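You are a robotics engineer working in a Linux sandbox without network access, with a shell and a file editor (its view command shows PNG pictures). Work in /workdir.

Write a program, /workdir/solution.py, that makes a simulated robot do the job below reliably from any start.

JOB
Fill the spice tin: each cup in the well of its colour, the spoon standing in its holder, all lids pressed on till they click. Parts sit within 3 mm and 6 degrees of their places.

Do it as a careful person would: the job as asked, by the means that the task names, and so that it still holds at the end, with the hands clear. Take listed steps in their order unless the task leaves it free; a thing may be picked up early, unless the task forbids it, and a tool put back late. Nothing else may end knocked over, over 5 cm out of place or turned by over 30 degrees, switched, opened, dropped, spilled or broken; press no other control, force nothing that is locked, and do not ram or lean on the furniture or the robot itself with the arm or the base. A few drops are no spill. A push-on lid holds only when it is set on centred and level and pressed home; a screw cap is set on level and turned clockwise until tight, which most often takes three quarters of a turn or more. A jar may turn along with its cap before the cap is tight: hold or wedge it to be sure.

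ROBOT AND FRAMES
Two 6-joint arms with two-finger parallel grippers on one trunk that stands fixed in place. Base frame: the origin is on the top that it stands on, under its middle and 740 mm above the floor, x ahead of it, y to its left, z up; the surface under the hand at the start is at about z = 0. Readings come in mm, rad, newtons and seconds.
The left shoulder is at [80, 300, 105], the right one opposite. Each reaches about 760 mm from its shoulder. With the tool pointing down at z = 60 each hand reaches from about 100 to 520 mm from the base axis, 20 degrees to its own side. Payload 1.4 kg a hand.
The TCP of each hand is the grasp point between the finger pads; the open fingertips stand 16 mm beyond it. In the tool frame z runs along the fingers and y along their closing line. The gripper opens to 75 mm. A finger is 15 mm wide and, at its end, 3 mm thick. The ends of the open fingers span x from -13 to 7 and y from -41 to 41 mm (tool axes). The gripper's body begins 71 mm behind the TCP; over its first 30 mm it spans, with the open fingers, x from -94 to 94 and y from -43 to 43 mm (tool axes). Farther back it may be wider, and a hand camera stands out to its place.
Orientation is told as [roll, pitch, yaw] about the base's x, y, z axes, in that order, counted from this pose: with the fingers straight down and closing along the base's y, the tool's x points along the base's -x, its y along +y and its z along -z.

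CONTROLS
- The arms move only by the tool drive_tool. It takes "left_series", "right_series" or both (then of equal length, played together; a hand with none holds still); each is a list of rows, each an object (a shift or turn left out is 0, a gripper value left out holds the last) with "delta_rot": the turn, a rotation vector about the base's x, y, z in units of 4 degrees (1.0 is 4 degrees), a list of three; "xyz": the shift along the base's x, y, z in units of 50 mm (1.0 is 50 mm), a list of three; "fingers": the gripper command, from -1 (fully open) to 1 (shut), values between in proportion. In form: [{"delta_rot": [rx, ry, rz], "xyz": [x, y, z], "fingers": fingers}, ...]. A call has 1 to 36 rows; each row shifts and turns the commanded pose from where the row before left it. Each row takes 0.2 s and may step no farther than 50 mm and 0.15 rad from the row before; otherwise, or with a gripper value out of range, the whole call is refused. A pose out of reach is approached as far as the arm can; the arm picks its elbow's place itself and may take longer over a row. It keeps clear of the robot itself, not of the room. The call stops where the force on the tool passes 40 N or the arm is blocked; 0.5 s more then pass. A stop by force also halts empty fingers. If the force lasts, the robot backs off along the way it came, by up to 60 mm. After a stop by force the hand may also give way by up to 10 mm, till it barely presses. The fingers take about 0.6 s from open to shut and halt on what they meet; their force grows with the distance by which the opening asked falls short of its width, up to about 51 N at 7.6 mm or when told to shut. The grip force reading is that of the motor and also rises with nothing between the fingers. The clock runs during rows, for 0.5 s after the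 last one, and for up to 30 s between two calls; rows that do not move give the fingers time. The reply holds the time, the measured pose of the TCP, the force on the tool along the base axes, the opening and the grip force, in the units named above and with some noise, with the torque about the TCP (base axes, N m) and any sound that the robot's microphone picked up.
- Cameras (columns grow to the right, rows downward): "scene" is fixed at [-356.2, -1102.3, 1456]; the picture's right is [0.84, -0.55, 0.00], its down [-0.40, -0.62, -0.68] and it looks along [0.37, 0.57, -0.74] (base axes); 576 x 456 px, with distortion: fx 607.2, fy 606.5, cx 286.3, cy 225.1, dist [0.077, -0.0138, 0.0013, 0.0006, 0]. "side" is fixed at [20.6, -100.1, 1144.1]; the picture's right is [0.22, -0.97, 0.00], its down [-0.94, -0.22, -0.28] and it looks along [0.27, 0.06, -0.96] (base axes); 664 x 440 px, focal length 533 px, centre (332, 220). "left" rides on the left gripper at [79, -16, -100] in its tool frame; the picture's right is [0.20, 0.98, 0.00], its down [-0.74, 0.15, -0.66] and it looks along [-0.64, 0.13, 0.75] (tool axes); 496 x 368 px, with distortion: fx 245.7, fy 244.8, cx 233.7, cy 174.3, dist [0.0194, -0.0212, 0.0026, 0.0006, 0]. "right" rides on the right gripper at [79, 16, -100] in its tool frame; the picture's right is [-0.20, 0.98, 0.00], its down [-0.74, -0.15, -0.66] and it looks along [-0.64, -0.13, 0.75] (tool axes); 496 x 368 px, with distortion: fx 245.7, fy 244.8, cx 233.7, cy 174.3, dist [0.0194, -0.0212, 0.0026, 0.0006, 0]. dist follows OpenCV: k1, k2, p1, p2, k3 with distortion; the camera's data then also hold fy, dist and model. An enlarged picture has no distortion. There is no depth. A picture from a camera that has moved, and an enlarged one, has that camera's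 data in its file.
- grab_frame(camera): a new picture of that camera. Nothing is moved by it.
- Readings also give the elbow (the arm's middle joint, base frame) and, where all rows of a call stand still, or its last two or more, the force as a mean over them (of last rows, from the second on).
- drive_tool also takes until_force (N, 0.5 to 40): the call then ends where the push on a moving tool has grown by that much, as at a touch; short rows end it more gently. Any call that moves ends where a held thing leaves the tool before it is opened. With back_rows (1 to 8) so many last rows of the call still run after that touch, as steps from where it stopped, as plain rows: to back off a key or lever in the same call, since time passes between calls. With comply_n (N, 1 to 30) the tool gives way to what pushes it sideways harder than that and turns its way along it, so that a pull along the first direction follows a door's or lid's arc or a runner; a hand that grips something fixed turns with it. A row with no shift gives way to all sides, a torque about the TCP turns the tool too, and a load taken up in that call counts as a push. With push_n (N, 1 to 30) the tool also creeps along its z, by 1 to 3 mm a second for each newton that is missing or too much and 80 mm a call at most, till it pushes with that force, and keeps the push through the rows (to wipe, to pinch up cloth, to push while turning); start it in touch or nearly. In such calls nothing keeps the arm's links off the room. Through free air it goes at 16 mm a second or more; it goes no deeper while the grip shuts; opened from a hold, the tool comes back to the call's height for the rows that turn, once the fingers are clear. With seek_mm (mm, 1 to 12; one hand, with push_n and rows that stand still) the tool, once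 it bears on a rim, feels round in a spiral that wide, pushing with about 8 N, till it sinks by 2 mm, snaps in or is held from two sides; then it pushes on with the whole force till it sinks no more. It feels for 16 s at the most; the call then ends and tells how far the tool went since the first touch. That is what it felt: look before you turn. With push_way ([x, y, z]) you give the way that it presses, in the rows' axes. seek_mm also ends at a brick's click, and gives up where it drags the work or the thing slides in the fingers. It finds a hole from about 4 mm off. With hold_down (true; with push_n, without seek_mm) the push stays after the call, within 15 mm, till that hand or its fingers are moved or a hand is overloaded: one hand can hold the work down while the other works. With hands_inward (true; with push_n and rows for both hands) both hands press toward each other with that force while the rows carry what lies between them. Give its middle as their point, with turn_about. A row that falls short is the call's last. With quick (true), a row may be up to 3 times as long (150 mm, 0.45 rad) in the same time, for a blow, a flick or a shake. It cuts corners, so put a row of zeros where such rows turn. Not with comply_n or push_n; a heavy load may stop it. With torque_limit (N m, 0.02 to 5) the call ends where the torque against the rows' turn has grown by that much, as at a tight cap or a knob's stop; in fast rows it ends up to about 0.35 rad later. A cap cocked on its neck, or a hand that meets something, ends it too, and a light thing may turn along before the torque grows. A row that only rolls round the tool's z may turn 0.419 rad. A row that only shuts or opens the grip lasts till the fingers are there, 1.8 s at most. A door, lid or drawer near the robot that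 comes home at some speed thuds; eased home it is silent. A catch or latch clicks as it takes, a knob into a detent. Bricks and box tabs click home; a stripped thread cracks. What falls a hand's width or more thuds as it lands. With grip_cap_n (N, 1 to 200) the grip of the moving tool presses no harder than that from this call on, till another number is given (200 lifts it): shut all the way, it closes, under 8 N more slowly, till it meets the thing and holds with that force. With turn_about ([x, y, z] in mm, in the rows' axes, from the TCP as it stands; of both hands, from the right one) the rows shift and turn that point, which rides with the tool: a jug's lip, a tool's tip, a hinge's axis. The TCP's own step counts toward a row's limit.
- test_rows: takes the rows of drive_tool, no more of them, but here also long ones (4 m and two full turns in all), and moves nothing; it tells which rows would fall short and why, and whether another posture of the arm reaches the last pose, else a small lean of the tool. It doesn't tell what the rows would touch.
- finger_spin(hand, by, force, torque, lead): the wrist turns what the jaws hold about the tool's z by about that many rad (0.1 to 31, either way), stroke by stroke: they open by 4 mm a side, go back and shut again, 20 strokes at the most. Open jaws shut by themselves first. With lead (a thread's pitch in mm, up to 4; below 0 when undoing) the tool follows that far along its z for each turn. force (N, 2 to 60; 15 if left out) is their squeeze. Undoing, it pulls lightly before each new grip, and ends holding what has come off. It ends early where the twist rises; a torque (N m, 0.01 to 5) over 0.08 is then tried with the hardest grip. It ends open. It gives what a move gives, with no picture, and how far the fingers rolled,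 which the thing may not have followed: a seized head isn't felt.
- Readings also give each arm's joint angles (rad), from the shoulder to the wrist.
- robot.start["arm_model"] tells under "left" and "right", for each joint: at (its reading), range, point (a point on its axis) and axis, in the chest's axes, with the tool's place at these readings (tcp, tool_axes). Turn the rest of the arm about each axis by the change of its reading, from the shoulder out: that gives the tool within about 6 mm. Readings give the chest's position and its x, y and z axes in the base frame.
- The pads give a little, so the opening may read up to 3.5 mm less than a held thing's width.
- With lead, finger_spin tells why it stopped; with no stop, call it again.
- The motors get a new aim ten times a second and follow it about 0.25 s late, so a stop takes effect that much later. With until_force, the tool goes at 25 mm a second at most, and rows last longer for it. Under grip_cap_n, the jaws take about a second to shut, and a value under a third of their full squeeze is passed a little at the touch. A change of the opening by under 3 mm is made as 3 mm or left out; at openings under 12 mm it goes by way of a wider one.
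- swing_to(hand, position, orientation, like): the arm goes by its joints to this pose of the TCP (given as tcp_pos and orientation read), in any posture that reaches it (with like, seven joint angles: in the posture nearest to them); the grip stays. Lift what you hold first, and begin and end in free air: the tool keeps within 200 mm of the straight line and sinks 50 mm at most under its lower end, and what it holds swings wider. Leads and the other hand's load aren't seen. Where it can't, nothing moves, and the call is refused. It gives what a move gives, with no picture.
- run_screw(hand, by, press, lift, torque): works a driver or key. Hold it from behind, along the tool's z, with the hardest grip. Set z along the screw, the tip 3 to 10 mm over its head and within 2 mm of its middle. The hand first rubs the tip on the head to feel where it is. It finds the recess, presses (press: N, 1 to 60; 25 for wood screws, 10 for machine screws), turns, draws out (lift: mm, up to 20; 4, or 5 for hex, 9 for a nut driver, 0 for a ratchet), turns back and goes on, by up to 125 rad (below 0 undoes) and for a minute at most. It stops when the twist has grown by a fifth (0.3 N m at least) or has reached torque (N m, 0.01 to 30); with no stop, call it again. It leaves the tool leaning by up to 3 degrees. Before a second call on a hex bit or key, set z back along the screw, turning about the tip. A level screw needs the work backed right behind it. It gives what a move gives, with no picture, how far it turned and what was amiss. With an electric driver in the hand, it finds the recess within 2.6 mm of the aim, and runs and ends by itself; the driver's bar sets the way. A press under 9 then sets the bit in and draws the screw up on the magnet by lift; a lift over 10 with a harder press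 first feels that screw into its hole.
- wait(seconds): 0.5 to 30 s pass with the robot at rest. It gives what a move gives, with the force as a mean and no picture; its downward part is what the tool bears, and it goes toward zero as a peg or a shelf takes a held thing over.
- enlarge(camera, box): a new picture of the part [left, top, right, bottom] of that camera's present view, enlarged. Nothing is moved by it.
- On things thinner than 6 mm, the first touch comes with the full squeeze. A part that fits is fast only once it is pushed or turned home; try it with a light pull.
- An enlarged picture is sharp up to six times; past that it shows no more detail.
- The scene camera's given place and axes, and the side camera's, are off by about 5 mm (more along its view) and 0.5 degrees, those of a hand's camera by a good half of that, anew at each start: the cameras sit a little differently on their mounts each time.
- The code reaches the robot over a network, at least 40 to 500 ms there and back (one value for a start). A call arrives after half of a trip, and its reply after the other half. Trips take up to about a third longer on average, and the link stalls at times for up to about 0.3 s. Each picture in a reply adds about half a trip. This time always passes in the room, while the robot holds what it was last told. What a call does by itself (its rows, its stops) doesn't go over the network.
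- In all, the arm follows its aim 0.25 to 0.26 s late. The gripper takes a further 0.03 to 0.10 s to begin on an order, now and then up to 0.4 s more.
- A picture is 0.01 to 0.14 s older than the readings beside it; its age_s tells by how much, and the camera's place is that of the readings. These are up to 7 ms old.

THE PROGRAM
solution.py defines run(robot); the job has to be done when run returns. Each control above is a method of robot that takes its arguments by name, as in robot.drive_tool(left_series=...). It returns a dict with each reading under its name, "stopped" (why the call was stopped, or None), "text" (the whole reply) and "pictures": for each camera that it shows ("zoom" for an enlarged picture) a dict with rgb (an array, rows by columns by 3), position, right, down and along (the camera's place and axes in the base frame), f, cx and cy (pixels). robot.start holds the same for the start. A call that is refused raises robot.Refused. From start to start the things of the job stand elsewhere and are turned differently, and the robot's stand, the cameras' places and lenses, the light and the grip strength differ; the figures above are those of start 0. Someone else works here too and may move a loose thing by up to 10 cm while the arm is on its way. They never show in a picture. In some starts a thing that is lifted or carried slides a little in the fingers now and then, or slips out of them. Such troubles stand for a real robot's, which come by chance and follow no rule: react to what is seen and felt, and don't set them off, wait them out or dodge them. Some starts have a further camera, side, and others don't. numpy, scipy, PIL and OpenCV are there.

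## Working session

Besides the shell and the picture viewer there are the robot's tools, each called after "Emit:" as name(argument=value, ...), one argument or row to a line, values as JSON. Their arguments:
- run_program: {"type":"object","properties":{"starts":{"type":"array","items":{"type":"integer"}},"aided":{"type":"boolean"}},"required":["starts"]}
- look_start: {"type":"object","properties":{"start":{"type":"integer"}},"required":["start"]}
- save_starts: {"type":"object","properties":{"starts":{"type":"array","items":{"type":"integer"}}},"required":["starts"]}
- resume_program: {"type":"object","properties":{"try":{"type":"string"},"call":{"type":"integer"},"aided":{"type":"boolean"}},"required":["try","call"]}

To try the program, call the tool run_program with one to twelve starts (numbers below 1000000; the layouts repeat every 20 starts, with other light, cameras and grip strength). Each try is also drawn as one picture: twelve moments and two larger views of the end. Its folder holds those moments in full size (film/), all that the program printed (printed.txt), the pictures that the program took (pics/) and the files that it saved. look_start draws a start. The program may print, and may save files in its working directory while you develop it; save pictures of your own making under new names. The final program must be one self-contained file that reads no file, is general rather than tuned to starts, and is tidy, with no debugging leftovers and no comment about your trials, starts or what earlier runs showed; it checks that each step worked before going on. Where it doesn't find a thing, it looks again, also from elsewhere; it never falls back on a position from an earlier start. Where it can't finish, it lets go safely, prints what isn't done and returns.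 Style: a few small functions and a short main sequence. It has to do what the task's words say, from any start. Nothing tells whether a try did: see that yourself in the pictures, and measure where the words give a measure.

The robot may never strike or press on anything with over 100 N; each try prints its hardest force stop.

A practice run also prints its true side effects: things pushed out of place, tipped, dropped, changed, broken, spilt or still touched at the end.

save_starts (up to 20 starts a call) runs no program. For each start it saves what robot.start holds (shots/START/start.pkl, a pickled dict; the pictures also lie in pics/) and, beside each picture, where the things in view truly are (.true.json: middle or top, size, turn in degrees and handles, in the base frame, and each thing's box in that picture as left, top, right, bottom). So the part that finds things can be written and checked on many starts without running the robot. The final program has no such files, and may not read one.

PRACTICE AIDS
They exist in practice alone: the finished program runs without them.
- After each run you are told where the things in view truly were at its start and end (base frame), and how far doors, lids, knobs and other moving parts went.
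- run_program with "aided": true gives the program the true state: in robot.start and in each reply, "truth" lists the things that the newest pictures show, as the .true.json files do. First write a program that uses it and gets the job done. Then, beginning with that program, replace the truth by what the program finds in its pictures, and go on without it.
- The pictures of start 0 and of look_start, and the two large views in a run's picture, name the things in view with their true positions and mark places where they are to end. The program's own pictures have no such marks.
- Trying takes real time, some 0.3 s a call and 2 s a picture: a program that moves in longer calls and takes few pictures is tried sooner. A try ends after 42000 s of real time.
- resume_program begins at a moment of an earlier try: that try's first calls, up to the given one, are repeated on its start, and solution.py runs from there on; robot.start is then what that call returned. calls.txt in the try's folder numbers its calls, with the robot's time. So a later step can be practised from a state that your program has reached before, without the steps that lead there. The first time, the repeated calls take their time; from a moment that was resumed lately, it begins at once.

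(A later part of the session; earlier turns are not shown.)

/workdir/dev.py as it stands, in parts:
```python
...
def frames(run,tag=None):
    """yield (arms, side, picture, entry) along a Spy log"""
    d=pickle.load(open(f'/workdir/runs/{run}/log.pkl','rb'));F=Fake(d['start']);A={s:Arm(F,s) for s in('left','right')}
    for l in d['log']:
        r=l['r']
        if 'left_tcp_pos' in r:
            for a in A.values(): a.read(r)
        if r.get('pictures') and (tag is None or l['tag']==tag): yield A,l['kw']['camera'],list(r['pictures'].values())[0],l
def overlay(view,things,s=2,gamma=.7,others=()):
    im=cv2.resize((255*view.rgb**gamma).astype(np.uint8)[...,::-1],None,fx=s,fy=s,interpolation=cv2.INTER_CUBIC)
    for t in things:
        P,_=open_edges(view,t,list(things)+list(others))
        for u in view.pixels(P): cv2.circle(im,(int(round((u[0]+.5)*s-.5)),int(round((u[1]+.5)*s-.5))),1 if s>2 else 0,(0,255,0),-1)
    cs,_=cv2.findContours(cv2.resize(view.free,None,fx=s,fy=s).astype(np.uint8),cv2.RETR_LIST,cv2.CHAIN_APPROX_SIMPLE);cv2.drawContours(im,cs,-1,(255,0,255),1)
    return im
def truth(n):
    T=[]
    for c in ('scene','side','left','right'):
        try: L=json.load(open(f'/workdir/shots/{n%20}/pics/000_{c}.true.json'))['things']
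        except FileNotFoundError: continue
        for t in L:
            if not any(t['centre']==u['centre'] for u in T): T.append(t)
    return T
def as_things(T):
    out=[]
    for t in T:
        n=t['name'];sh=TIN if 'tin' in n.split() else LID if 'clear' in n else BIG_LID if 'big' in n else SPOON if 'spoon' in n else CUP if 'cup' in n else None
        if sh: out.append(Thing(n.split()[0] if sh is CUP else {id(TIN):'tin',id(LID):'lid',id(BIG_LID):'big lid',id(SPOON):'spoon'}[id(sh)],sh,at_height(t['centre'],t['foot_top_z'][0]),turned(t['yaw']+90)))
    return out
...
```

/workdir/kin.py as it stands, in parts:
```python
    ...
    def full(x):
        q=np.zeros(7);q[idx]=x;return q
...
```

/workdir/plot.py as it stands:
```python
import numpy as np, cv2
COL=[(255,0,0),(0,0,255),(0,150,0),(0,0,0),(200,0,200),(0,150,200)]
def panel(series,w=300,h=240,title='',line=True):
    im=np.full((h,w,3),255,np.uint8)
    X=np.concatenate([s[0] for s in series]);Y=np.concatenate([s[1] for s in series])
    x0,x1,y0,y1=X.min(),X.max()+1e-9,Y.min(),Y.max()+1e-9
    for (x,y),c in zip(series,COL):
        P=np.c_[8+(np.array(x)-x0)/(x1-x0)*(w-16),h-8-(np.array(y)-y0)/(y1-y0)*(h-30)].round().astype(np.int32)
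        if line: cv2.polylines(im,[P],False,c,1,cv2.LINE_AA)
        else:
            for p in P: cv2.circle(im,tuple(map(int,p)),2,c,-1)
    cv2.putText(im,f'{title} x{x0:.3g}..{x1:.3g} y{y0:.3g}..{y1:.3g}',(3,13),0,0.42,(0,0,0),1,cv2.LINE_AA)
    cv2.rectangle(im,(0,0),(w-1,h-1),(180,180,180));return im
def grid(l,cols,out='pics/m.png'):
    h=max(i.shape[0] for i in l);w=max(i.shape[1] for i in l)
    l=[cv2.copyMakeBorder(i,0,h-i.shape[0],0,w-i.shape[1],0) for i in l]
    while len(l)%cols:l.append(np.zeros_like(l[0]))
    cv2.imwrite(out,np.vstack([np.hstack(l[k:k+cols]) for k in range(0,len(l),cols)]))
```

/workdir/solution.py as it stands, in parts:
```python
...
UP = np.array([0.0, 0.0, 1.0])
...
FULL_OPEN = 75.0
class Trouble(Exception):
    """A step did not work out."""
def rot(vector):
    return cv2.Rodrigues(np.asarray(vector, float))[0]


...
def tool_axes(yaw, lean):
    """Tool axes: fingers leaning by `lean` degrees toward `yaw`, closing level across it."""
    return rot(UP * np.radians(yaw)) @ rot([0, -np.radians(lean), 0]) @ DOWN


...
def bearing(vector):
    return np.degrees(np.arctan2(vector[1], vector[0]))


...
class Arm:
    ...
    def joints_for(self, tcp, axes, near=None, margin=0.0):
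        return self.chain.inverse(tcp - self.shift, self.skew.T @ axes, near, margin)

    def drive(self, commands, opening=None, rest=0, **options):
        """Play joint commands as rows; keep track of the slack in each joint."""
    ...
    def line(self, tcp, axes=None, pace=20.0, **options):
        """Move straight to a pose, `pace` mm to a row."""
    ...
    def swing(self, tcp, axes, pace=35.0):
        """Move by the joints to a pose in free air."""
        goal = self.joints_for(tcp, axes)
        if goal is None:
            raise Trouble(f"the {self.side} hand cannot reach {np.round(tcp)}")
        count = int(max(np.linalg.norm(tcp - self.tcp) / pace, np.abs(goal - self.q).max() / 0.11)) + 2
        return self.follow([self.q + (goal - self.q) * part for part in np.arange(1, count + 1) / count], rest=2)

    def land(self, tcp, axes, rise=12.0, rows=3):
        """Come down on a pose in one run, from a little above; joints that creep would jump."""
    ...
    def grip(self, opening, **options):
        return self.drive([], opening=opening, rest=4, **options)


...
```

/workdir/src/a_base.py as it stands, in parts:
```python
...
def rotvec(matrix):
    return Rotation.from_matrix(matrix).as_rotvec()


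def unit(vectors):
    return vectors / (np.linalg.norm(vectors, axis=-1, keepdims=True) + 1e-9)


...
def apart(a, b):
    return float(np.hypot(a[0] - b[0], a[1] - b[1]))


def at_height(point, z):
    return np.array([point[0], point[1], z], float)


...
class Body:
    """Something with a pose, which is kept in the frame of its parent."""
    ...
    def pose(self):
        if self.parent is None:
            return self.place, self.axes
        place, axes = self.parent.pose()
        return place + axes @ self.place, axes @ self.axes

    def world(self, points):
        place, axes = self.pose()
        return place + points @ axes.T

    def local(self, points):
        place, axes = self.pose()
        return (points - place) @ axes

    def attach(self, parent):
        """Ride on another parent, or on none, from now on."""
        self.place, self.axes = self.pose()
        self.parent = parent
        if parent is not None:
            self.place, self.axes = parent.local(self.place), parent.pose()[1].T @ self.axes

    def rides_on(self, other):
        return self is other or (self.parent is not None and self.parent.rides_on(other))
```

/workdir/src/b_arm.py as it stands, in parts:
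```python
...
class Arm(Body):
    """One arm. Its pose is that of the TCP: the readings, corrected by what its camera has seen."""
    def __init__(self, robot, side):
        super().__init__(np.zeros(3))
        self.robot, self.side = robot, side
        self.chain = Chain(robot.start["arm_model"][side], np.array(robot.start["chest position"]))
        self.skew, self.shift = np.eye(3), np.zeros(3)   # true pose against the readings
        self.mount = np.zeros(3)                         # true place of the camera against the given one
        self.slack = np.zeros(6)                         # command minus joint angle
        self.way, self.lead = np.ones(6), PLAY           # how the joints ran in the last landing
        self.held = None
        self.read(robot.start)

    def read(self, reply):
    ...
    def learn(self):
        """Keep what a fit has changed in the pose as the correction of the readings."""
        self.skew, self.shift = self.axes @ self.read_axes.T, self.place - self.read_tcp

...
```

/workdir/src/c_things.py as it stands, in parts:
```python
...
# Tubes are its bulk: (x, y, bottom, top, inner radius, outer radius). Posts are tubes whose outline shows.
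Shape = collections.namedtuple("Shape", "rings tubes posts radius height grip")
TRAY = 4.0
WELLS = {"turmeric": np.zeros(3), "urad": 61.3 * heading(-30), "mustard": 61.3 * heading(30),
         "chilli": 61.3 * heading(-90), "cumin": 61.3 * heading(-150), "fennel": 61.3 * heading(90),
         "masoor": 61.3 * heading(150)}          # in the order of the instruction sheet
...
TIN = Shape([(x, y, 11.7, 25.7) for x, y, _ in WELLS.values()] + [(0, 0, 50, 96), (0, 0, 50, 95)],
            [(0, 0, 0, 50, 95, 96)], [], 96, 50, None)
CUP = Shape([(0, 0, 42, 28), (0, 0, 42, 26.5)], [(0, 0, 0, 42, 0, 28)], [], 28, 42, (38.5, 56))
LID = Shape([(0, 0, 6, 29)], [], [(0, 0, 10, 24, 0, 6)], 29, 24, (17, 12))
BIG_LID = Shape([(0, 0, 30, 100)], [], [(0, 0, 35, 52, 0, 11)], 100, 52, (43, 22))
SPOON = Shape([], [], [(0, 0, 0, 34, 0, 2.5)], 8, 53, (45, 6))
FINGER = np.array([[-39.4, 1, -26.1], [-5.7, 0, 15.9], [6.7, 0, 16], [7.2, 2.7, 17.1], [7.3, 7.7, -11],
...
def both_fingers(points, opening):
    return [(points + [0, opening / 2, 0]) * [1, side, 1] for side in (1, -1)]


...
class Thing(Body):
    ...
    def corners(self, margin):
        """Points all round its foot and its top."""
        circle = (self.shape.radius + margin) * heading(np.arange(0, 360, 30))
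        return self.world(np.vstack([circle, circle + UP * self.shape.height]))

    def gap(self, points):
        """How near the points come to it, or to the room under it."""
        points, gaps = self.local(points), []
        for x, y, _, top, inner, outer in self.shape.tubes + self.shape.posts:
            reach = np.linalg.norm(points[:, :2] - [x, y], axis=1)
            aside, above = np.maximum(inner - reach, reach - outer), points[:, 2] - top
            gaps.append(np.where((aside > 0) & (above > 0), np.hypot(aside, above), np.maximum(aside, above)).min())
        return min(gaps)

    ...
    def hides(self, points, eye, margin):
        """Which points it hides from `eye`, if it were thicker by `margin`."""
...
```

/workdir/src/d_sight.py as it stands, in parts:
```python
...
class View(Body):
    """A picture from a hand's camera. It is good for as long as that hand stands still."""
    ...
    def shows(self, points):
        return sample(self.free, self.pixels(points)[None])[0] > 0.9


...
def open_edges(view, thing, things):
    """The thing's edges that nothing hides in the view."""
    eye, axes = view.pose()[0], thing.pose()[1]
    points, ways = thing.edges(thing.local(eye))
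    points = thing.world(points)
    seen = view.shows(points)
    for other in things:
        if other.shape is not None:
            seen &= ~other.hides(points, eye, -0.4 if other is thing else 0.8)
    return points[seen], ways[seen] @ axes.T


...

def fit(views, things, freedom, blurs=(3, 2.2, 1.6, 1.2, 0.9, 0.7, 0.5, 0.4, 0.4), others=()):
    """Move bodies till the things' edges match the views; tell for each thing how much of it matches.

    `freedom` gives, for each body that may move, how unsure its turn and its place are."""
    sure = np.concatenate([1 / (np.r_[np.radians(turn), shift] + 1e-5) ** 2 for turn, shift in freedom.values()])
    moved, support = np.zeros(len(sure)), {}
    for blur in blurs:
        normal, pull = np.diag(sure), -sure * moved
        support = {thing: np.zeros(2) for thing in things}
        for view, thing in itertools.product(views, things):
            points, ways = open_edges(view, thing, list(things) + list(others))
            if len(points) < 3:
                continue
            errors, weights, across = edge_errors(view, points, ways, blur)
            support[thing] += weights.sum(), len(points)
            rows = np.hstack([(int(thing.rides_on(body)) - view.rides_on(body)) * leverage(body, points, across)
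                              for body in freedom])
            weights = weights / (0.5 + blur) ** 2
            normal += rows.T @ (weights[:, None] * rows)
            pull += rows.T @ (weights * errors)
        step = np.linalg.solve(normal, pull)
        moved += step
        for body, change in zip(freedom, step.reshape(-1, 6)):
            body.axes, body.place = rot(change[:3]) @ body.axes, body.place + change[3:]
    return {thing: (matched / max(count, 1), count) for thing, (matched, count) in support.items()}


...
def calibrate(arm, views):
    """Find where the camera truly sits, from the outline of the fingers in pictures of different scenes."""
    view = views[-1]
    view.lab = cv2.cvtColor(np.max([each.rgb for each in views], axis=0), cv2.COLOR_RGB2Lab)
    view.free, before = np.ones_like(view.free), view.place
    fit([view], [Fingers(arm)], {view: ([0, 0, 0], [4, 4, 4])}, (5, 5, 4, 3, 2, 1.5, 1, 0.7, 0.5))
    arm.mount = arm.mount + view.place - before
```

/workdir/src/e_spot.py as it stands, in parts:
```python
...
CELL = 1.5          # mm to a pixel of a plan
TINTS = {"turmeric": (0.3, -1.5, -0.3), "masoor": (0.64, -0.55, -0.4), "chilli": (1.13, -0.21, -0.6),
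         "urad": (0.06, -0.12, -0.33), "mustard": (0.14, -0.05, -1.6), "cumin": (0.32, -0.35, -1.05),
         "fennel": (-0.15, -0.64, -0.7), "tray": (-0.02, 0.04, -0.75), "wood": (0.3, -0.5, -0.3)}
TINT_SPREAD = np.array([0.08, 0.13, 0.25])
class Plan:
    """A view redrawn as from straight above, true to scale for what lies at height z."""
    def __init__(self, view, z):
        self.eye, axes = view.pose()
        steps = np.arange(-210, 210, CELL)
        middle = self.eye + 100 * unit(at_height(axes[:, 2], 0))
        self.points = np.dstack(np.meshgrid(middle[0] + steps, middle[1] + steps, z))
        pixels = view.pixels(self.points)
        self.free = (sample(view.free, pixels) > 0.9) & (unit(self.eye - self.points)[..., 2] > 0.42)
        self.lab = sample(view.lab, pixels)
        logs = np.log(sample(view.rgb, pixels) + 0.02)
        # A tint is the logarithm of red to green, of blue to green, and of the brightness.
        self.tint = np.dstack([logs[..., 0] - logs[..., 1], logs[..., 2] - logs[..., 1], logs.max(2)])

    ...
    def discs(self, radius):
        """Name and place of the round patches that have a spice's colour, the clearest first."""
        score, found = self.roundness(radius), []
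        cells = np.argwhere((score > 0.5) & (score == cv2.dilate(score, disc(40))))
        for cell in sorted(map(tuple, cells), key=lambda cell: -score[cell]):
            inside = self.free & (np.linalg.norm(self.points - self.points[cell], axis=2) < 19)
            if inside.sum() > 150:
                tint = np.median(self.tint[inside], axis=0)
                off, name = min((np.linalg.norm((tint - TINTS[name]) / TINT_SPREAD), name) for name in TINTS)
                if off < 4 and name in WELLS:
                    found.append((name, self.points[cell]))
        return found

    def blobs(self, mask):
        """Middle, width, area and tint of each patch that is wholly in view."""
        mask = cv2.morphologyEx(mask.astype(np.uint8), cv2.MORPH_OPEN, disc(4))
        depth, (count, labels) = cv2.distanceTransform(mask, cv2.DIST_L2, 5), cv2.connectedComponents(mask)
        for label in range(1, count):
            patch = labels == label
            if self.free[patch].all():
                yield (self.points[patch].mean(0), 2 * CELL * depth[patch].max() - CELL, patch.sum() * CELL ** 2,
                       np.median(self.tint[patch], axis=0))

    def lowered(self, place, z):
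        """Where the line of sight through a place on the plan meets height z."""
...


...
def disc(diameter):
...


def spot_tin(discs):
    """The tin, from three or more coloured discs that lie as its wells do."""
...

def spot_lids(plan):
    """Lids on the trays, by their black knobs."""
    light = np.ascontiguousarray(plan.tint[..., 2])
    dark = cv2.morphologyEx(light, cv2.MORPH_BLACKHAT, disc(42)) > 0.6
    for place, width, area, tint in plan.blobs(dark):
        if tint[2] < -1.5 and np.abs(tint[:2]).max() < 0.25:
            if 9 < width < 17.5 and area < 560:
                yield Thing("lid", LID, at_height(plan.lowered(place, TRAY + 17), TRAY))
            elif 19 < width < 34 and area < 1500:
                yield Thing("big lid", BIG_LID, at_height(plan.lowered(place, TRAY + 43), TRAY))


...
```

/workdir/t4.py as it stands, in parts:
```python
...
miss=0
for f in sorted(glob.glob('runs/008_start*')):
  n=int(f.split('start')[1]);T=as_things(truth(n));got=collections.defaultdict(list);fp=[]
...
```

View /workdir/pics/m.jpg

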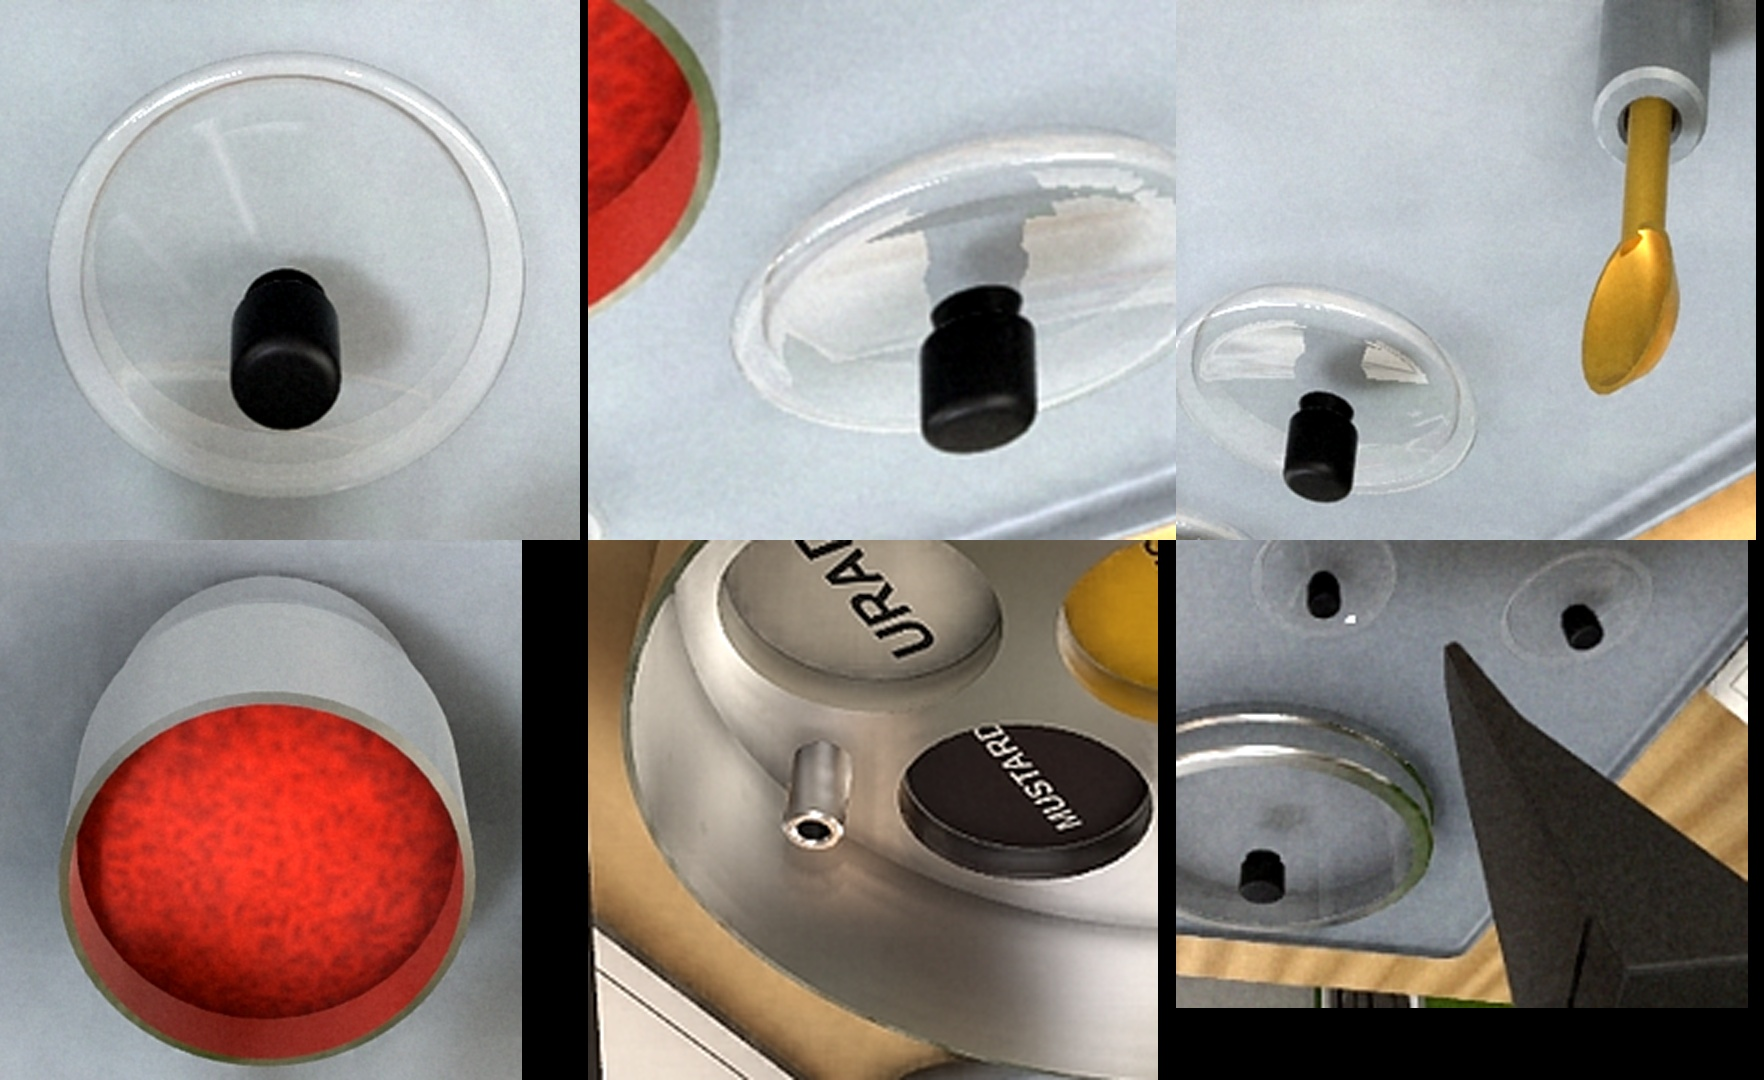

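```bash
cd /workdir && cat > src/f_scene.py <<'E'
# ---------------------------------------------------------------- what is where

class Scene:
    """What the hands' cameras have seen so far."""

    def __init__(self, robot):
        self.robot, self.things, self.tin = robot, [], None
        self.left, self.right = Arm(robot, "left"), Arm(robot, "right")
        self.last_look = {}          # for each arm: where it was, and where it saw which loose things

    def loose(self, name=None):
        return [thing for thing in self.things if thing.parent is None and name in (None, thing.name)]

    def packed(self, name=None):
        return [thing for thing in self.things
                if thing.parent is not None and thing.rides_on(self.tin) and name in (None, thing.name)]

    def frame(self, arm):
        return View(arm, self.robot.grab_frame(camera=arm.side)["pictures"][arm.side])

    def close_up(self, view, points):
        """An enlarged picture of the part of a view that holds the points."""
        pixels, size = view.pixels(points), np.array(view.size)
        half = size * np.clip((np.ptp(pixels, axis=0) / size).max() / 2, 0.1, 0.5)
        middle = np.clip((pixels.min(0) + pixels.max(0)) / 2, half, size - half)
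        box = [int(value) for value in np.r_[middle - half, middle + half]]
        return View(view.parent, self.robot.enlarge(camera=view.parent.side, box=box)["pictures"]["zoom"])

    def look(self, arm, closely=None):
        """Take a picture, bring the scene and the arm's pose up to date, and return the things that it shows."""
        views = [self.frame(arm)]
        before = {thing: (thing.place, thing.axes) for thing in self.loose()}
        spotted = self.spot(views[0])
        shown = spotted + self.packed() * (self.tin in spotted) + [arm.held] * bool(arm.held)
        if closely in shown:
            views.append(self.close_up(views[0], closely.corners(8)))
        tilt = min(0.2 + np.linalg.norm(arm.place - self.last_look.get(arm, [1e3])[0]) / 200, 4)
        freedom = {arm: ([tilt, tilt, 0], [0, 0, 2 * tilt])}
        freedom.update({thing: ([0, 0, 3 * (thing is self.tin)], [6, 6, 0]) for thing in spotted})
        if arm.held:
            freedom[arm.held.parent] = ([1, 3, 1], [2, 0.7, 2])
        support = fit(views, shown, freedom, self.things)
        seen = [thing for thing in shown if support[thing] > thing.shape.match]
        for thing in self.loose():
            if thing not in seen and thing in before:
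                thing.place, thing.axes = before[thing]
            if thing not in seen and (thing not in before or self.is_gone(thing, views[0], seen)):
                self.things.remove(thing)
        self.tin = next(iter(self.loose("tin")), None)
        self.straighten(arm, [thing for thing in seen if thing.parent is None])
        return seen

    def spot(self, view):
        """The loose things that a view seems to show, put where it shows them; new ones join the scene."""
        low, cups = Plan(view, 12), Plan(view, 46).discs(27.2)
        filled = [thing.name for thing in self.packed()]
        tin = spot_tin([each for each in low.discs(25.7) if each[0] not in filled]
                       + [each for each in cups if each[0] in filled])
        spotted = [self.enter(tin, 1000)] if tin else []
        self.tin = next(iter(self.loose("tin")), None)
        if not tin and self.tin and apart(view.parent.place, self.tin.place) < 130:
            spotted.append(self.tin)
        for thing in [Thing(name, CUP, at_height(place, TRAY)) for name, place in cups] + spot_small_things(low):
            top = thing.world(UP * thing.shape.height)[None]
            known = spotted + [each for each in self.things if each.parent or each is self.tin]
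            if not any(each.overlaps(thing) or each.hides(top, low.eye, 3)[0] for each in known):
                spotted.append(self.enter(thing, 45))
        return spotted

    def enter(self, thing, reach):
        for known in sorted(self.loose(thing.name), key=lambda each: apart(each.place, thing.place)):
            if apart(known.place, thing.place) < reach:
                known.place, known.axes = thing.place, thing.axes
                return known
        self.things.append(thing)
        return thing

    def is_gone(self, thing, view, seen):
        """Whether a thing that the view does not show ought to have been in it."""
        points, eye = thing.corners(3), view.pose()[0]
        plain = (unit(eye - thing.place)[2] > 0.7 and view.shows(points).all()
                 and not any(each.hides(points, eye, 3).any() for each in self.things if each is not thing))
        return thing is not self.tin and (plain or any(each.overlaps(thing) for each in seen))

    def straighten(self, arm, seen):
        """Correct the hand's yaw by how standing things seem to drift sideways as it travels."""
        was, places = self.last_look.get(arm, (None, {}))
        drifts = [thing.place - places[thing] for thing in seen if thing in places]
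        if drifts and np.linalg.norm(np.median(drifts, axis=0)) < 4 + 0.1 * apart(arm.place, was):
            sideways = np.cross(UP, arm.place - was)
            gain = arm.yaw_doubt / (arm.yaw_doubt * sideways @ sideways + 3.0 ** 2)
            turn = rot(UP * gain * (sideways @ np.median(drifts, axis=0)))
            arm.yaw_doubt = arm.yaw_doubt * (1 - gain * sideways @ sideways) + 0.002 ** 2
            for body in [arm] + seen:
                body.place, body.axes = arm.place + turn @ (body.place - arm.place), turn @ body.axes
        arm.learn()
        self.last_look[arm] = arm.place, {thing: thing.place for thing in seen}


E
python - <<'E'
import re
s=open('/workdir/src/c_things.py').read()
s=s.replace('radius height grip")','radius height grip match")')
s=s.replace('96, 50, None)','96, 50, None, 0.5)').replace('(38.5, 56))','(38.5, 56), 0.55)').replace('(17, 12))','(17, 12), 0.4)').replace('(43, 22))','(43, 22), 0.4)').replace('(45, 6))','(45, 6), 0.3)')
s=s.replace('''    def gap(self''','''    def overlaps(self, other):
        """Whether the two stand where both cannot."""
        mine, theirs = self.pose()[0], other.pose()[0]
        return abs(mine[2] - theirs[2]) < 20 and apart(mine, theirs) < self.shape.radius + other.shape.radius - 12

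    def gap(self''')
open('/workdir/src/c_things.py','w').write(s)
s=open('/workdir/src/b_arm.py').read()
s=s.replace("        self.held = None\n","        self.yaw_doubt = 0.05 ** 2                       # variance of the skew about z\n        self.held = None\n")
open('/workdir/src/b_arm.py','w').write(s)
s=open('/workdir/src/d_sight.py').read()
s=s.replace("def fit(views, things, freedom, blurs=(3, 2.2, 1.6, 1.2, 0.9, 0.7, 0.5, 0.4, 0.4), others=()):","def fit(views, things, freedom, screens=(), blurs=(3, 2.2, 1.6, 1.2, 0.9, 0.7, 0.5, 0.4, 0.4)):")
s=s.replace("open_edges(view, thing, list(things) + list(others))","open_edges(view, thing, screens)")
s=s.replace("return {thing: (matched / max(count, 1), count) for thing, (matched, count) in support.items()}","return {thing: matched / max(count, 25) for thing, (matched, count) in support.items()}")
s=s.replace("[4, 4, 4])}, (5,","[4, 4, 4])}, blurs=(5,")
s=s.replace("""        if other.shape is not None:
            seen &=""","""        seen &=""")
open('/workdir/src/d_sight.py','w').write(s)
s=open('/workdir/src/e_spot.py').read()
a=s.index('def spot_lids')
s=s[:a]+'''def spot_small_things(plan):
    """Lids by their black knobs, and the spoon as a small brass patch with grey all round."""
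    found, (red, blue, light) = [], cv2.split(plan.tint)
    for place, width, area, tint, around in plan.blobs(cv2.morphologyEx(light, cv2.MORPH_BLACKHAT, disc(42)) > 0.6):
        if tint[2] < -1.5 and np.abs(tint[:2]).max() < 0.25 and tint[2] + 0.7 < around[2]:
            if 9 < width < 17.5 and area < 560:
                found.append(Thing("lid", LID, at_height(plan.lowered(place, TRAY + 17), TRAY)))
            elif 19 < width < 34 and area < 1500:
                found.insert(0, Thing("big lid", BIG_LID, at_height(plan.lowered(place, TRAY + 43), TRAY)))
    for place, width, area, tint, around in plan.blobs((blue < -0.55) & (red > 0.12)):
        if width < 26 and 70 < area < 900 and tint[1] < -0.75 and tint[0] < 0.6 and around[1] > -0.25:
            found.append(Thing("spoon", SPOON, at_height(plan.lowered(place, TRAY + 40), TRAY)))
    return found


'''
s=s.replace('''            inside = self.free & (np.linalg.norm(self.points - self.points[cell], axis=2) < 19)
            if inside.sum() > 150:
                tint = np.median(self.tint[inside], axis=0)
                off, name = min((np.linalg.norm((tint - TINTS[name]) / TINT_SPREAD), name) for name in TINTS)
                if off < 4 and name in WELLS:
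                    found.append((name, self.points[cell]))
        return found
''','''            tint, around = (self.tint_near(self.points[cell], *reach) for reach in ((0, 19), (30, 38)))
            off, name = min((np.linalg.norm((tint - TINTS[name]) / TINT_SPREAD), name) for name in TINTS)
            if off < 4 and name in WELLS and np.linalg.norm((tint - around) / TINT_SPREAD) > 0.9:
                found.append((name, self.points[cell]))
        return found

    def tint_near(self, place, inner, outer):
        distance = np.linalg.norm(self.points - place, axis=2)
        tints = self.tint[self.free & (distance >= inner) & (distance < outer)]
        return np.median(tints, axis=0) if len(tints) > 120 else np.full(3, np.nan)
''')
s=s.replace('''"""Middle, width, area and tint of each patch that is wholly in view."""''','''"""Middle, width, area, tint and surrounding tint of each patch that is wholly in view."""''')
s=s.replace('''                yield (self.points[patch].mean(0), 2 * CELL * depth[patch].max() - CELL, patch.sum() * CELL ** 2,
                       np.median(self.tint[patch], axis=0))''','''                middle = self.points[patch].mean(0)
                yield (middle, 2 * CELL * depth[patch].max() - CELL, patch.sum() * CELL ** 2,
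                       np.median(self.tint[patch], axis=0), self.tint_near(middle, 16, 26))''')
s=s.replace('[..., 2] > 0.42)','[..., 2] > 0.46)')
open('/workdir/src/e_spot.py','w').write(s)
E
cat > t5.py <<'E'
from dev import *
out=[]
for f in sorted(glob.glob('runs/008_start*')):
  n=int(f.split('start')[1]);T=as_things(truth(n));S=None;log=[]
  V={'left':[],'right':[]}
  for A,s,p,l in frames(f[5:],'survey'): V[s].append(View(A[s],p))
  for s in V: calibrate(A[s],V[s])
  M={s:A[s].mount for s in A}
  for k,(A,s,p,l) in enumerate(frames(f[5:],'survey')):
    if S is None: S=Scene(A['left'].robot);S.left,S.right=A['left'],A['right']
    A[s].mount=M[s]
    v=View(A[s],p);S.frame=lambda a:v;seen=S.look(A[s]);log.append(np.r_[np.degrees(rotvec(A[s].skew)),A[s].shift[2]].round(1).tolist())
    if n==int(sys.argv[1]): out.append(overlay(v,seen,1.2))
  r=[]
  for x in S.things:
    c=[t for t in T if t.name==x.name and apart(t.place,x.place)<30]
    r.append(x.name[:3]+(' %d'%apart(c[0].place,x.place) if c else ' ?%s'%x.place[:2].round()))
  print(n,len(S.things),', '.join(sorted(r)));print('    ',str(log).replace(', ',','))
grid(out,3,'pics/m.jpg')
E
time python t5.py 10
```

```text
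0 14 big ?[ 350. -478.], chi 6, cum 8, lid 4, lid 4, lid 4, lid 6, lid 7, mas 4, mus 4, spo 4, tin 4, tur 2, ura 3
     [[-2.1,-0.8,0.0,1.7],[-2.3,-0.5,2.4,2.2],[-4.3,-1.3,2.3,1.8],[-1.3,-1.5,-0.0,1.8],[-2.7,-1.2,0.0,4.8],[-1.5,-0.5,0.6,4.1],[-0.8,-1.8,0.6,8.0],[-0.8,-1.6,0.6,7.7]]
1 17 big ?[ 301. -566.], chi 10, cum 5, fen 4, lid 11, lid 2, lid 3, lid 4, lid 7, lid 8, lid 9, mas 8, mus 5, spo 5, tin 5, tur 7, ura 8
     [[1.9,0.4,0.0,6.2],[0.1,-0.2,1.7,3.0],[0.1,-0.5,1.0,1.5],[1.0,-0.5,0.0,1.3],[0.9,-1.1,1.0,4.1],[1.2,-0.7,0.7,5.4],[0.3,-2.1,1.4,8.4],[1.0,-3.4,1.7,8.4]]
10 15 chi 12, cum 10, fen 5, lid 12, lid 13, lid 13, lid 15, lid 15, lid 8, mas 10, mus 3, spo 7, tin 5, tur 8, ura 10
     [[-0.3,0.9,0.0,4.1],[0.3,0.9,0.3,1.4],[1.5,0.7,-0.1,-0.7],[-3.3,-0.0,0.0,0.1],[-3.7,2.4,0.2,2.0],[-3.4,1.7,0.3,0.6],[-5.3,2.2,0.3,-0.4],[-5.3,2.2,0.3,-0.4]]
13 14 big 16, chi 4, cum 11, fen 0, lid 2, lid 6, lid 8, lid 9, lid ?[451.   9.], mas 4, mus 1, tin 0, tur 3, ura 5
     [[0.8,-1.6,-0.0,3.0],[-0.1,-2.5,0.3,2.1],[-2.2,-2.8,0.4,0.3],[0.1,2.1,-0.0,-0.9],[1.5,2.5,-2.7,1.9],[1.3,1.8,-2.6,4.3],[1.5,0.0,-2.6,4.2],[1.6,-1.1,-2.4,9.3]]
17 15 big ?[ 355. -557.], chi 6, cum 2, fen 3, lid 13, lid 15, lid 2, lid 3, lid 5, lid 6, mas 9, mus 10, tin 2, tur 3, ura 9
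     [[1.3,-1.7,-0.0,6.7],[-0.5,-2.7,3.0,8.2],[-2.5,-2.2,2.7,8.2],[1.9,0.3,-0.0,0.8],[1.6,-0.7,0.6,3.8],[1.5,-0.2,0.4,4.0],[0.2,-2.3,0.5,4.2],[1.3,-3.3,0.5,5.3]]
19 15 big ?[ 304. -486.], chi 7, cum 13, lid 13, lid 2, lid 3, lid 3, lid 7, lid 7, mas 6, mus 7, spo 5, tin 5, tur 5, ura 5
     [[-1.1,2.4,0.0,1.0],[0.3,3.3,0.5,-0.5],[2.6,3.2,-0.1,-2.4],[-0.2,3.0,0.0,0.4],[0.5,2.5,0.0,4.0],[1.5,2.5,-1.1,3.4],[2.6,0.5,-1.1,9.5],[2.6,0.5,-1.1,9.5]]
2 15 chi 9, cum 7, lid 1, lid 13, lid 13, lid 2, lid 3, lid 4, lid 7, mas 6, mus 8, spo 3, tin 2, tur 3, ura 1
     [[-3.6,-2.0,-0.0,1.9],[-2.9,-0.4,2.5,1.0],[-5.3,-0.5,2.2,-1.5],[-0.0,-0.6,-0.0,0.8],[-1.2,-0.4,0.0,4.4],[-0.3,-0.6,-0.1,5.0],[-0.3,-0.6,-0.1,5.0],[-0.3,-0.6,-0.1,5.0]]
4 13 chi 7, cum 4, fen 3, lid 1, lid 10, lid 5, lid 6, mas 5, mus 1, spo 1, tin 3, tur 1, ura 7
     [[1.9,-1.5,-0.0,7.6],[0.0,-2.7,-0.2,3.3],[-0.5,-2.9,0.3,2.7],[0.7,-0.7,-0.0,2.3],[-0.3,-0.5,0.0,3.4],[0.2,-1.4,0.4,3.8],[0.9,-1.1,-1.9,4.2],[0.9,-1.1,-1.9,4.2]]
5 15 big ?[ 366. -557.], chi 5, cum 6, fen 1, lid 1, lid 15, lid 2, lid 4, lid 9, lid 9, mas 4, mus 4, tin 1, tur 4, ura 9
     [[-1.1,-1.2,-0.0,3.2],[-1.6,-1.3,1.5,2.5],[-2.6,-0.8,0.6,0.6],[1.0,-4.2,0.0,5.0],[-1.5,-4.0,1.6,4.4],[-1.4,-3.7,1.4,4.1],[-3.0,-3.4,1.5,8.5],[-3.0,-3.4,1.5,8.5]]
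6 15 chi 13, cum 9, fen 6, lid 1, lid 14, lid 17, lid 2, lid 6, lid 9, mas 4, mus 2, spo 12, tin 4, tur 8, ura 11
     [[-0.1,0.5,-0.0,0.6],[1.2,0.4,0.0,2.3],[1.8,-0.4,0.2,2.4],[-0.2,0.6,0.0,2.3],[0.7,1.0,0.0,0.3],[1.0,0.5,-0.9,1.7],[1.8,0.2,-1.0,4.3],[1.8,0.2,-1.0,4.3]]
7 17 big ?[ 296. -471.], chi 2, cum 3, lid 2, lid 3, lid 4, lid 4, lid 4, lid 5, lid 6, lid ?[424.  -5.], mas 4, mus 1, spo 8, tin 1, tur 2, ura 3
     [[0.8,-1.7,-0.0,3.7],[-0.1,-1.1,0.6,3.8],[-0.2,-1.0,-0.1,-1.2],[0.5,1.0,0.0,0.5],[0.0,0.4,0.0,4.2],[0.8,0.9,-0.5,4.3],[1.0,-1.4,-0.5,10.6],[1.2,-1.8,-0.5,10.1]]
9 16 big ?[ 364. -586.], chi 4, cum 3, fen 4, lid 12, lid 13, lid 5, lid 6, lid 8, lid 8, mus 1, spo 10, tin 2, tur 6, ura 8, ura ?[ 225. -144.]
     [[1.0,-1.8,-0.0,7.6],[-0.9,-3.4,0.1,3.6],[-1.2,-2.5,-0.2,3.3],[-1.1,-2.2,-0.0,4.2],[-1.8,-2.2,2.2,3.1],[-1.4,-1.6,1.9,1.8],[-1.9,-0.5,2.3,2.3],[-1.9,-0.5,2.3,2.3]]
real	0m16.681s
user	0m17.231s
sys	0m0.276s
```

```bash
cd /workdir && cat > src/g_handle.py <<'E'
# ---------------------------------------------------------------- handling

CARRY = 72.0        # height of a carried thing's foot: above all that stands about
Grasp = collections.namedtuple("Grasp", "arm pad take leave")     # pinch point in the tool frame; tool axes at both ends


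def hand_points(arm, opening):
    """Points on the outside of the fingers, the palm and the camera, in the tool frame."""
    z = np.array([16.5, 12, 8, 4, 0, -5, -11, -20, -30, -40])
    far, thick = -5.7 - 0.8 * (16 - z), np.interp(-z, -FINGER[3:, 2], FINGER[3:, 1])
    finger = np.vstack([np.c_[7.3 + part * (far - 7.3), thick * share, z]
                        for part, share in ((0, 0), (0, 1), (0.5, 1), (1, 0.7))])
    corners = np.array(list(itertools.product((-1, 0, 1), repeat=3)))
    camera = [79, -16 if arm.side == "left" else 16, -100] + 14 * corners
    return np.vstack(both_fingers(finger, opening) + [camera, [0, 0, -80] + corners * [40, 55, 15]])


def best_axes(arm, thing, foot, lean, pad, opening, others, enough):
    """The reachable way to hold the thing at `foot` that leaves the hand most room, and that room."""
    pinch, outward = foot + UP * thing.shape.grip[0], bearing(foot - arm.chain.base)
    hand, options = hand_points(arm, opening) - pad, []
    near = [each for each in others if each is not thing and apart(each.pose()[0], foot) < 170 + each.shape.radius]
    for turn in range(-90, 91, 6):
        axes = tool_axes(outward + turn, lean)
        points = pinch + hand @ axes.T
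        room = min([each.gap(points) for each in near] + [points[:, 2].min() + 10, enough,
                   np.linalg.norm((points - arm.chain.base)[:, :2], axis=1).min() - 90])
        options.append((room - abs(turn) / 50, room, axes))
    for _, room, axes in sorted(options, key=lambda option: -option[0])[:14]:
        tcp = pinch - axes @ pad
        if all(arm.joints_for(tcp + UP * rise, axes, margin=0.06) is not None for rise in (CARRY + 8 - foot[2], 0)):
            return axes, room
    return None, -np.inf


def plan_grasp(scene, arm, thing, goal, leans):
    """How the arm can take the thing and set it down at `goal`; None if it cannot."""
    width, plans = thing.shape.grip[1], []
    for lean, offset in itertools.product(leans, (-1.0, -3.5, 1.5)):
        pad = np.array([offset, 0, 10])
        leave, room = best_axes(arm, thing, goal, lean, pad, width + 5, scene.things, 6)
        take, space = best_axes(arm, thing, thing.place, lean, pad, open_for(thing), scene.things, 12)
        score = min(room, space / 2) - leans.index(lean) / 2 - abs(offset + 1) / 5
        if room > 0.5 and space > 3:
            plans.append((score, Grasp(arm, pad, take, leave)))
            if score > 4:
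                break
    return max(plans, key=lambda plan: plan[0], default=(0, None))[1]


def open_for(thing):
    return min(thing.shape.grip[1] + 26, FULL_OPEN)


def pick(scene, thing, grasp):
    arm = grasp.arm

    def tcp(rise):
        return thing.place + UP * (thing.shape.grip[0] + rise) - grasp.take @ grasp.pad

    hover = max(CARRY - thing.place[2], 90 - thing.shape.grip[0])
    arm.swing(tcp(hover), grasp.take, opening=open_for(thing))
    if thing not in scene.look(arm):
        raise Trouble(f"the {thing.name} is not where it was")
    arm.line(tcp(hover - 10), grasp.take, rest=0)
    arm.line(tcp(20), grasp.take)
    if thing not in scene.look(arm, thing):
        raise Trouble(f"the {thing.name} is not where it was")
    arm.land(tcp(0), grasp.take, rise=28)
    scene.look(arm, thing)
    note("before grip", arm.local(thing.world(UP * thing.shape.grip[0])) - grasp.pad)
    arm.grip(0, grip_cap_n=30 if thing.shape is CUP else 200)
    note("gripped", arm.width)
    hold(arm, thing)
    scene.look(arm, thing)
    arm.line(arm.place + UP * (CARRY - thing.pose()[0][2]))
    scene.look(arm, thing)
    note("lifted", thing.parent.place - grasp.pad, np.degrees(rotvec(thing.parent.axes)))


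def hold(arm, thing):
    """From now on the thing rides between the arm's fingers."""
    pinch = Body(arm.local(thing.world(UP * thing.shape.grip[0])), parent=arm)
    thing.attach(pinch)
    pinch.place[1] = 0
    pinch.axes = rot(np.cross(thing.axes[:, 2], thing.axes[:, 2] * [1, 0, 1]))
    arm.held = thing


def holding_pose(arm, foot, axes):
    """The tool pose, close to `axes`, in which the held thing stands upright on `foot`."""
    place, own = arm.held.pose()
    axes = rot(np.cross(axes @ arm.axes.T @ own[:, 2], UP)) @ axes
    return foot - axes @ arm.local(place), axes


def line_up(scene, grasp, goal, height, within):
    """Bring the held thing over its goal, till a look shows it there."""
    arm = grasp.arm
    for attempt in range(6):
        arm.land(*holding_pose(arm, goal() + UP * height, grasp.leave))
        seen = scene.look(arm, arm.held)
        foot, axes = arm.held.pose()
        note("line up", foot - goal(), np.degrees(axes[:2, 2]), arm.held in seen, scene.tin in seen)
        if attempt and apart(foot, goal()) < within:
            return


E
cat > src/z_dev.py <<'E'
import pickle
LOG=[]
class Spy:
    """dev only: records every call"""
    def __init__(s,robot): s.r=robot; s.start=robot.start; s.Refused=robot.Refused; s.tag=''; s.scene=None; s.n=0
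    def __getattr__(s,name):
        f=getattr(s.r,name)
        def call(**kw):
            r=f(**kw);s.n+=1;SPY[0]=s
            st=snap(s.scene) if name=='grab_frame' and s.scene else None
            LOG.append(dict(name=name,kw=kw,tag=s.tag,r={k:v for k,v in r.items()},state=st))
            if r.get('stopped') or (name=='drive_tool' and any(w in r['text'].lower() for w in('click','sound','thud','heard'))): note('REPLY',r.get('stopped'),[l for l in r['text'].split('\n') if not l.startswith(('left_','right_','chest','time'))],[k for k in r if not k.startswith(('left_','right_','chest','time'))])
            return r
        return call
    def save(s,**extra): pickle.dump(dict(log=LOG,start=s.start,**extra),open('log.pkl','wb'))
SPY=[None]
def snap(S):
    ix={id(t):i for i,t in enumerate(S.things)}
    def par(t):
        p=t.parent
        return None if p is None else ix[id(p)] if id(p) in ix else (p.parent.side,p.place.copy(),p.axes.copy())
    return dict(things=[(t.name,t.place.copy(),t.axes.copy(),par(t)) for t in S.things],arms={a.side:(a.skew,a.shift,a.mount,a.yaw_doubt,a.slack.copy(),S.last_look.get(a,[None])[0]) for a in(S.left,S.right)})
def note(*a):
    print('[%d]'%(SPY[0].n if SPY[0] else 0),*[np.round(x,1).tolist() if isinstance(x,(np.ndarray,float)) else x for x in a],flush=True)
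E
cat > build.sh <<'E'
#!/bin/sh
# build.sh [experiment.py]
cd /workdir && cat src/[a-y]*.py src/z_dev.py $1 > solution.py && python -c "import ast;ast.parse(open('solution.py').read())" && wc -l solution.py
E
chmod +x build.sh
cat > x1.py <<'E'
def run(robot):
    robot=Spy(robot);S=Scene(robot);robot.scene=S;L,R=S.left,S.right
    try:
        L.swing(np.array([300,420,140.]),tool_axes(0,10))
        V=[]
        for p,yaw in(((330,-340,145),70),((310,-150,145),70),((310,-260,145),-70),((290,-430,145),-70),((260,-20,135),70),((330,-140,145),40)):
            R.swing(np.array(p,float),tool_axes(yaw,8));V.append(S.frame(R))
            if len(V)==3: calibrate(R,V);note('mount',R.mount)
            if len(V)>=3: S.look(R)
        note([(t.name,t.place[:2].round().tolist()) for t in S.things])
        for name in('mustard','cumin'):
            cup=S.loose(name)[0];goal=lambda:S.tin.world(WELLS[name]+UP*4)
            g=plan_grasp(S,R,cup,goal(),(10,15,20,25,30));note(name,g.pad,g.take[:,2],g.leave[:,2])
            pick(S,cup,g)
            R.swing(*holding_pose(R,at_height(goal(),CARRY),g.leave));S.look(R,cup)
            R.line(*holding_pose(R,goal()+UP*45,g.leave),rest=0);R.line(*holding_pose(R,goal()+UP*20,g.leave));S.look(R,cup)
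            line_up(S,g,goal,13,.5)
            R.land(*holding_pose(R,goal()-UP*4,g.leave),rise=28);note('down',cup.pose()[0]-goal(),R.force,R.slack*1000)
            S.look(R,cup);note('down',cup.pose()[0]-goal(),np.degrees(cup.pose()[1][:2,2]))
            R.grip(61);cup.attach(S.tin);R.held=None;R.line(R.place+UP*50)
            S.look(R,cup);v=S.frame(R);fit([v,S.close_up(v,cup.corners(8))],[cup],{cup:([3,3,0],[3,3,3])},S.things)
            note('cup in tin',cup.place-WELLS[name],np.degrees(cup.axes[:2,2]))
            R.line(R.place+UP*25)
            lid=min(S.loose('lid'),key=lambda t:t.place[1]);goal=lambda:cup.world(UP*37)
            g=plan_grasp(S,R,lid,goal(),(10,15,20,25,30));note('lid',g.pad,g.take[:,2],g.leave[:,2])
            pick(S,lid,g)
            R.swing(*holding_pose(R,at_height(goal(),CARRY),g.leave));S.look(R,lid)
            line_up(S,g,goal,10,.5)
            R.land(*holding_pose(R,goal()-UP*2,g.leave),rise=24);note('down',lid.pose()[0]-goal(),R.force,R.slack*1000)
            S.look(R,lid);note('down',lid.pose()[0]-goal(),np.degrees(lid.pose()[1][:2,2]))
            for n in(8,16,28):
                r=R.drive([],rest=6,push_n=n,push_way=[0,0,-1]);note('push',n,lid.pose()[0]-goal(),R.force)
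            print(r['text'])
            S.look(R,lid);note('pushed',lid.pose()[0]-goal(),np.degrees(lid.pose()[1][:2,2]))
            R.grip(30);lid.attach(cup);R.held=None;R.line(R.place+UP*50);S.look(R,lid)
    finally: robot.save()
E
./build.sh x1.py
```

```text
834 solution.py
```

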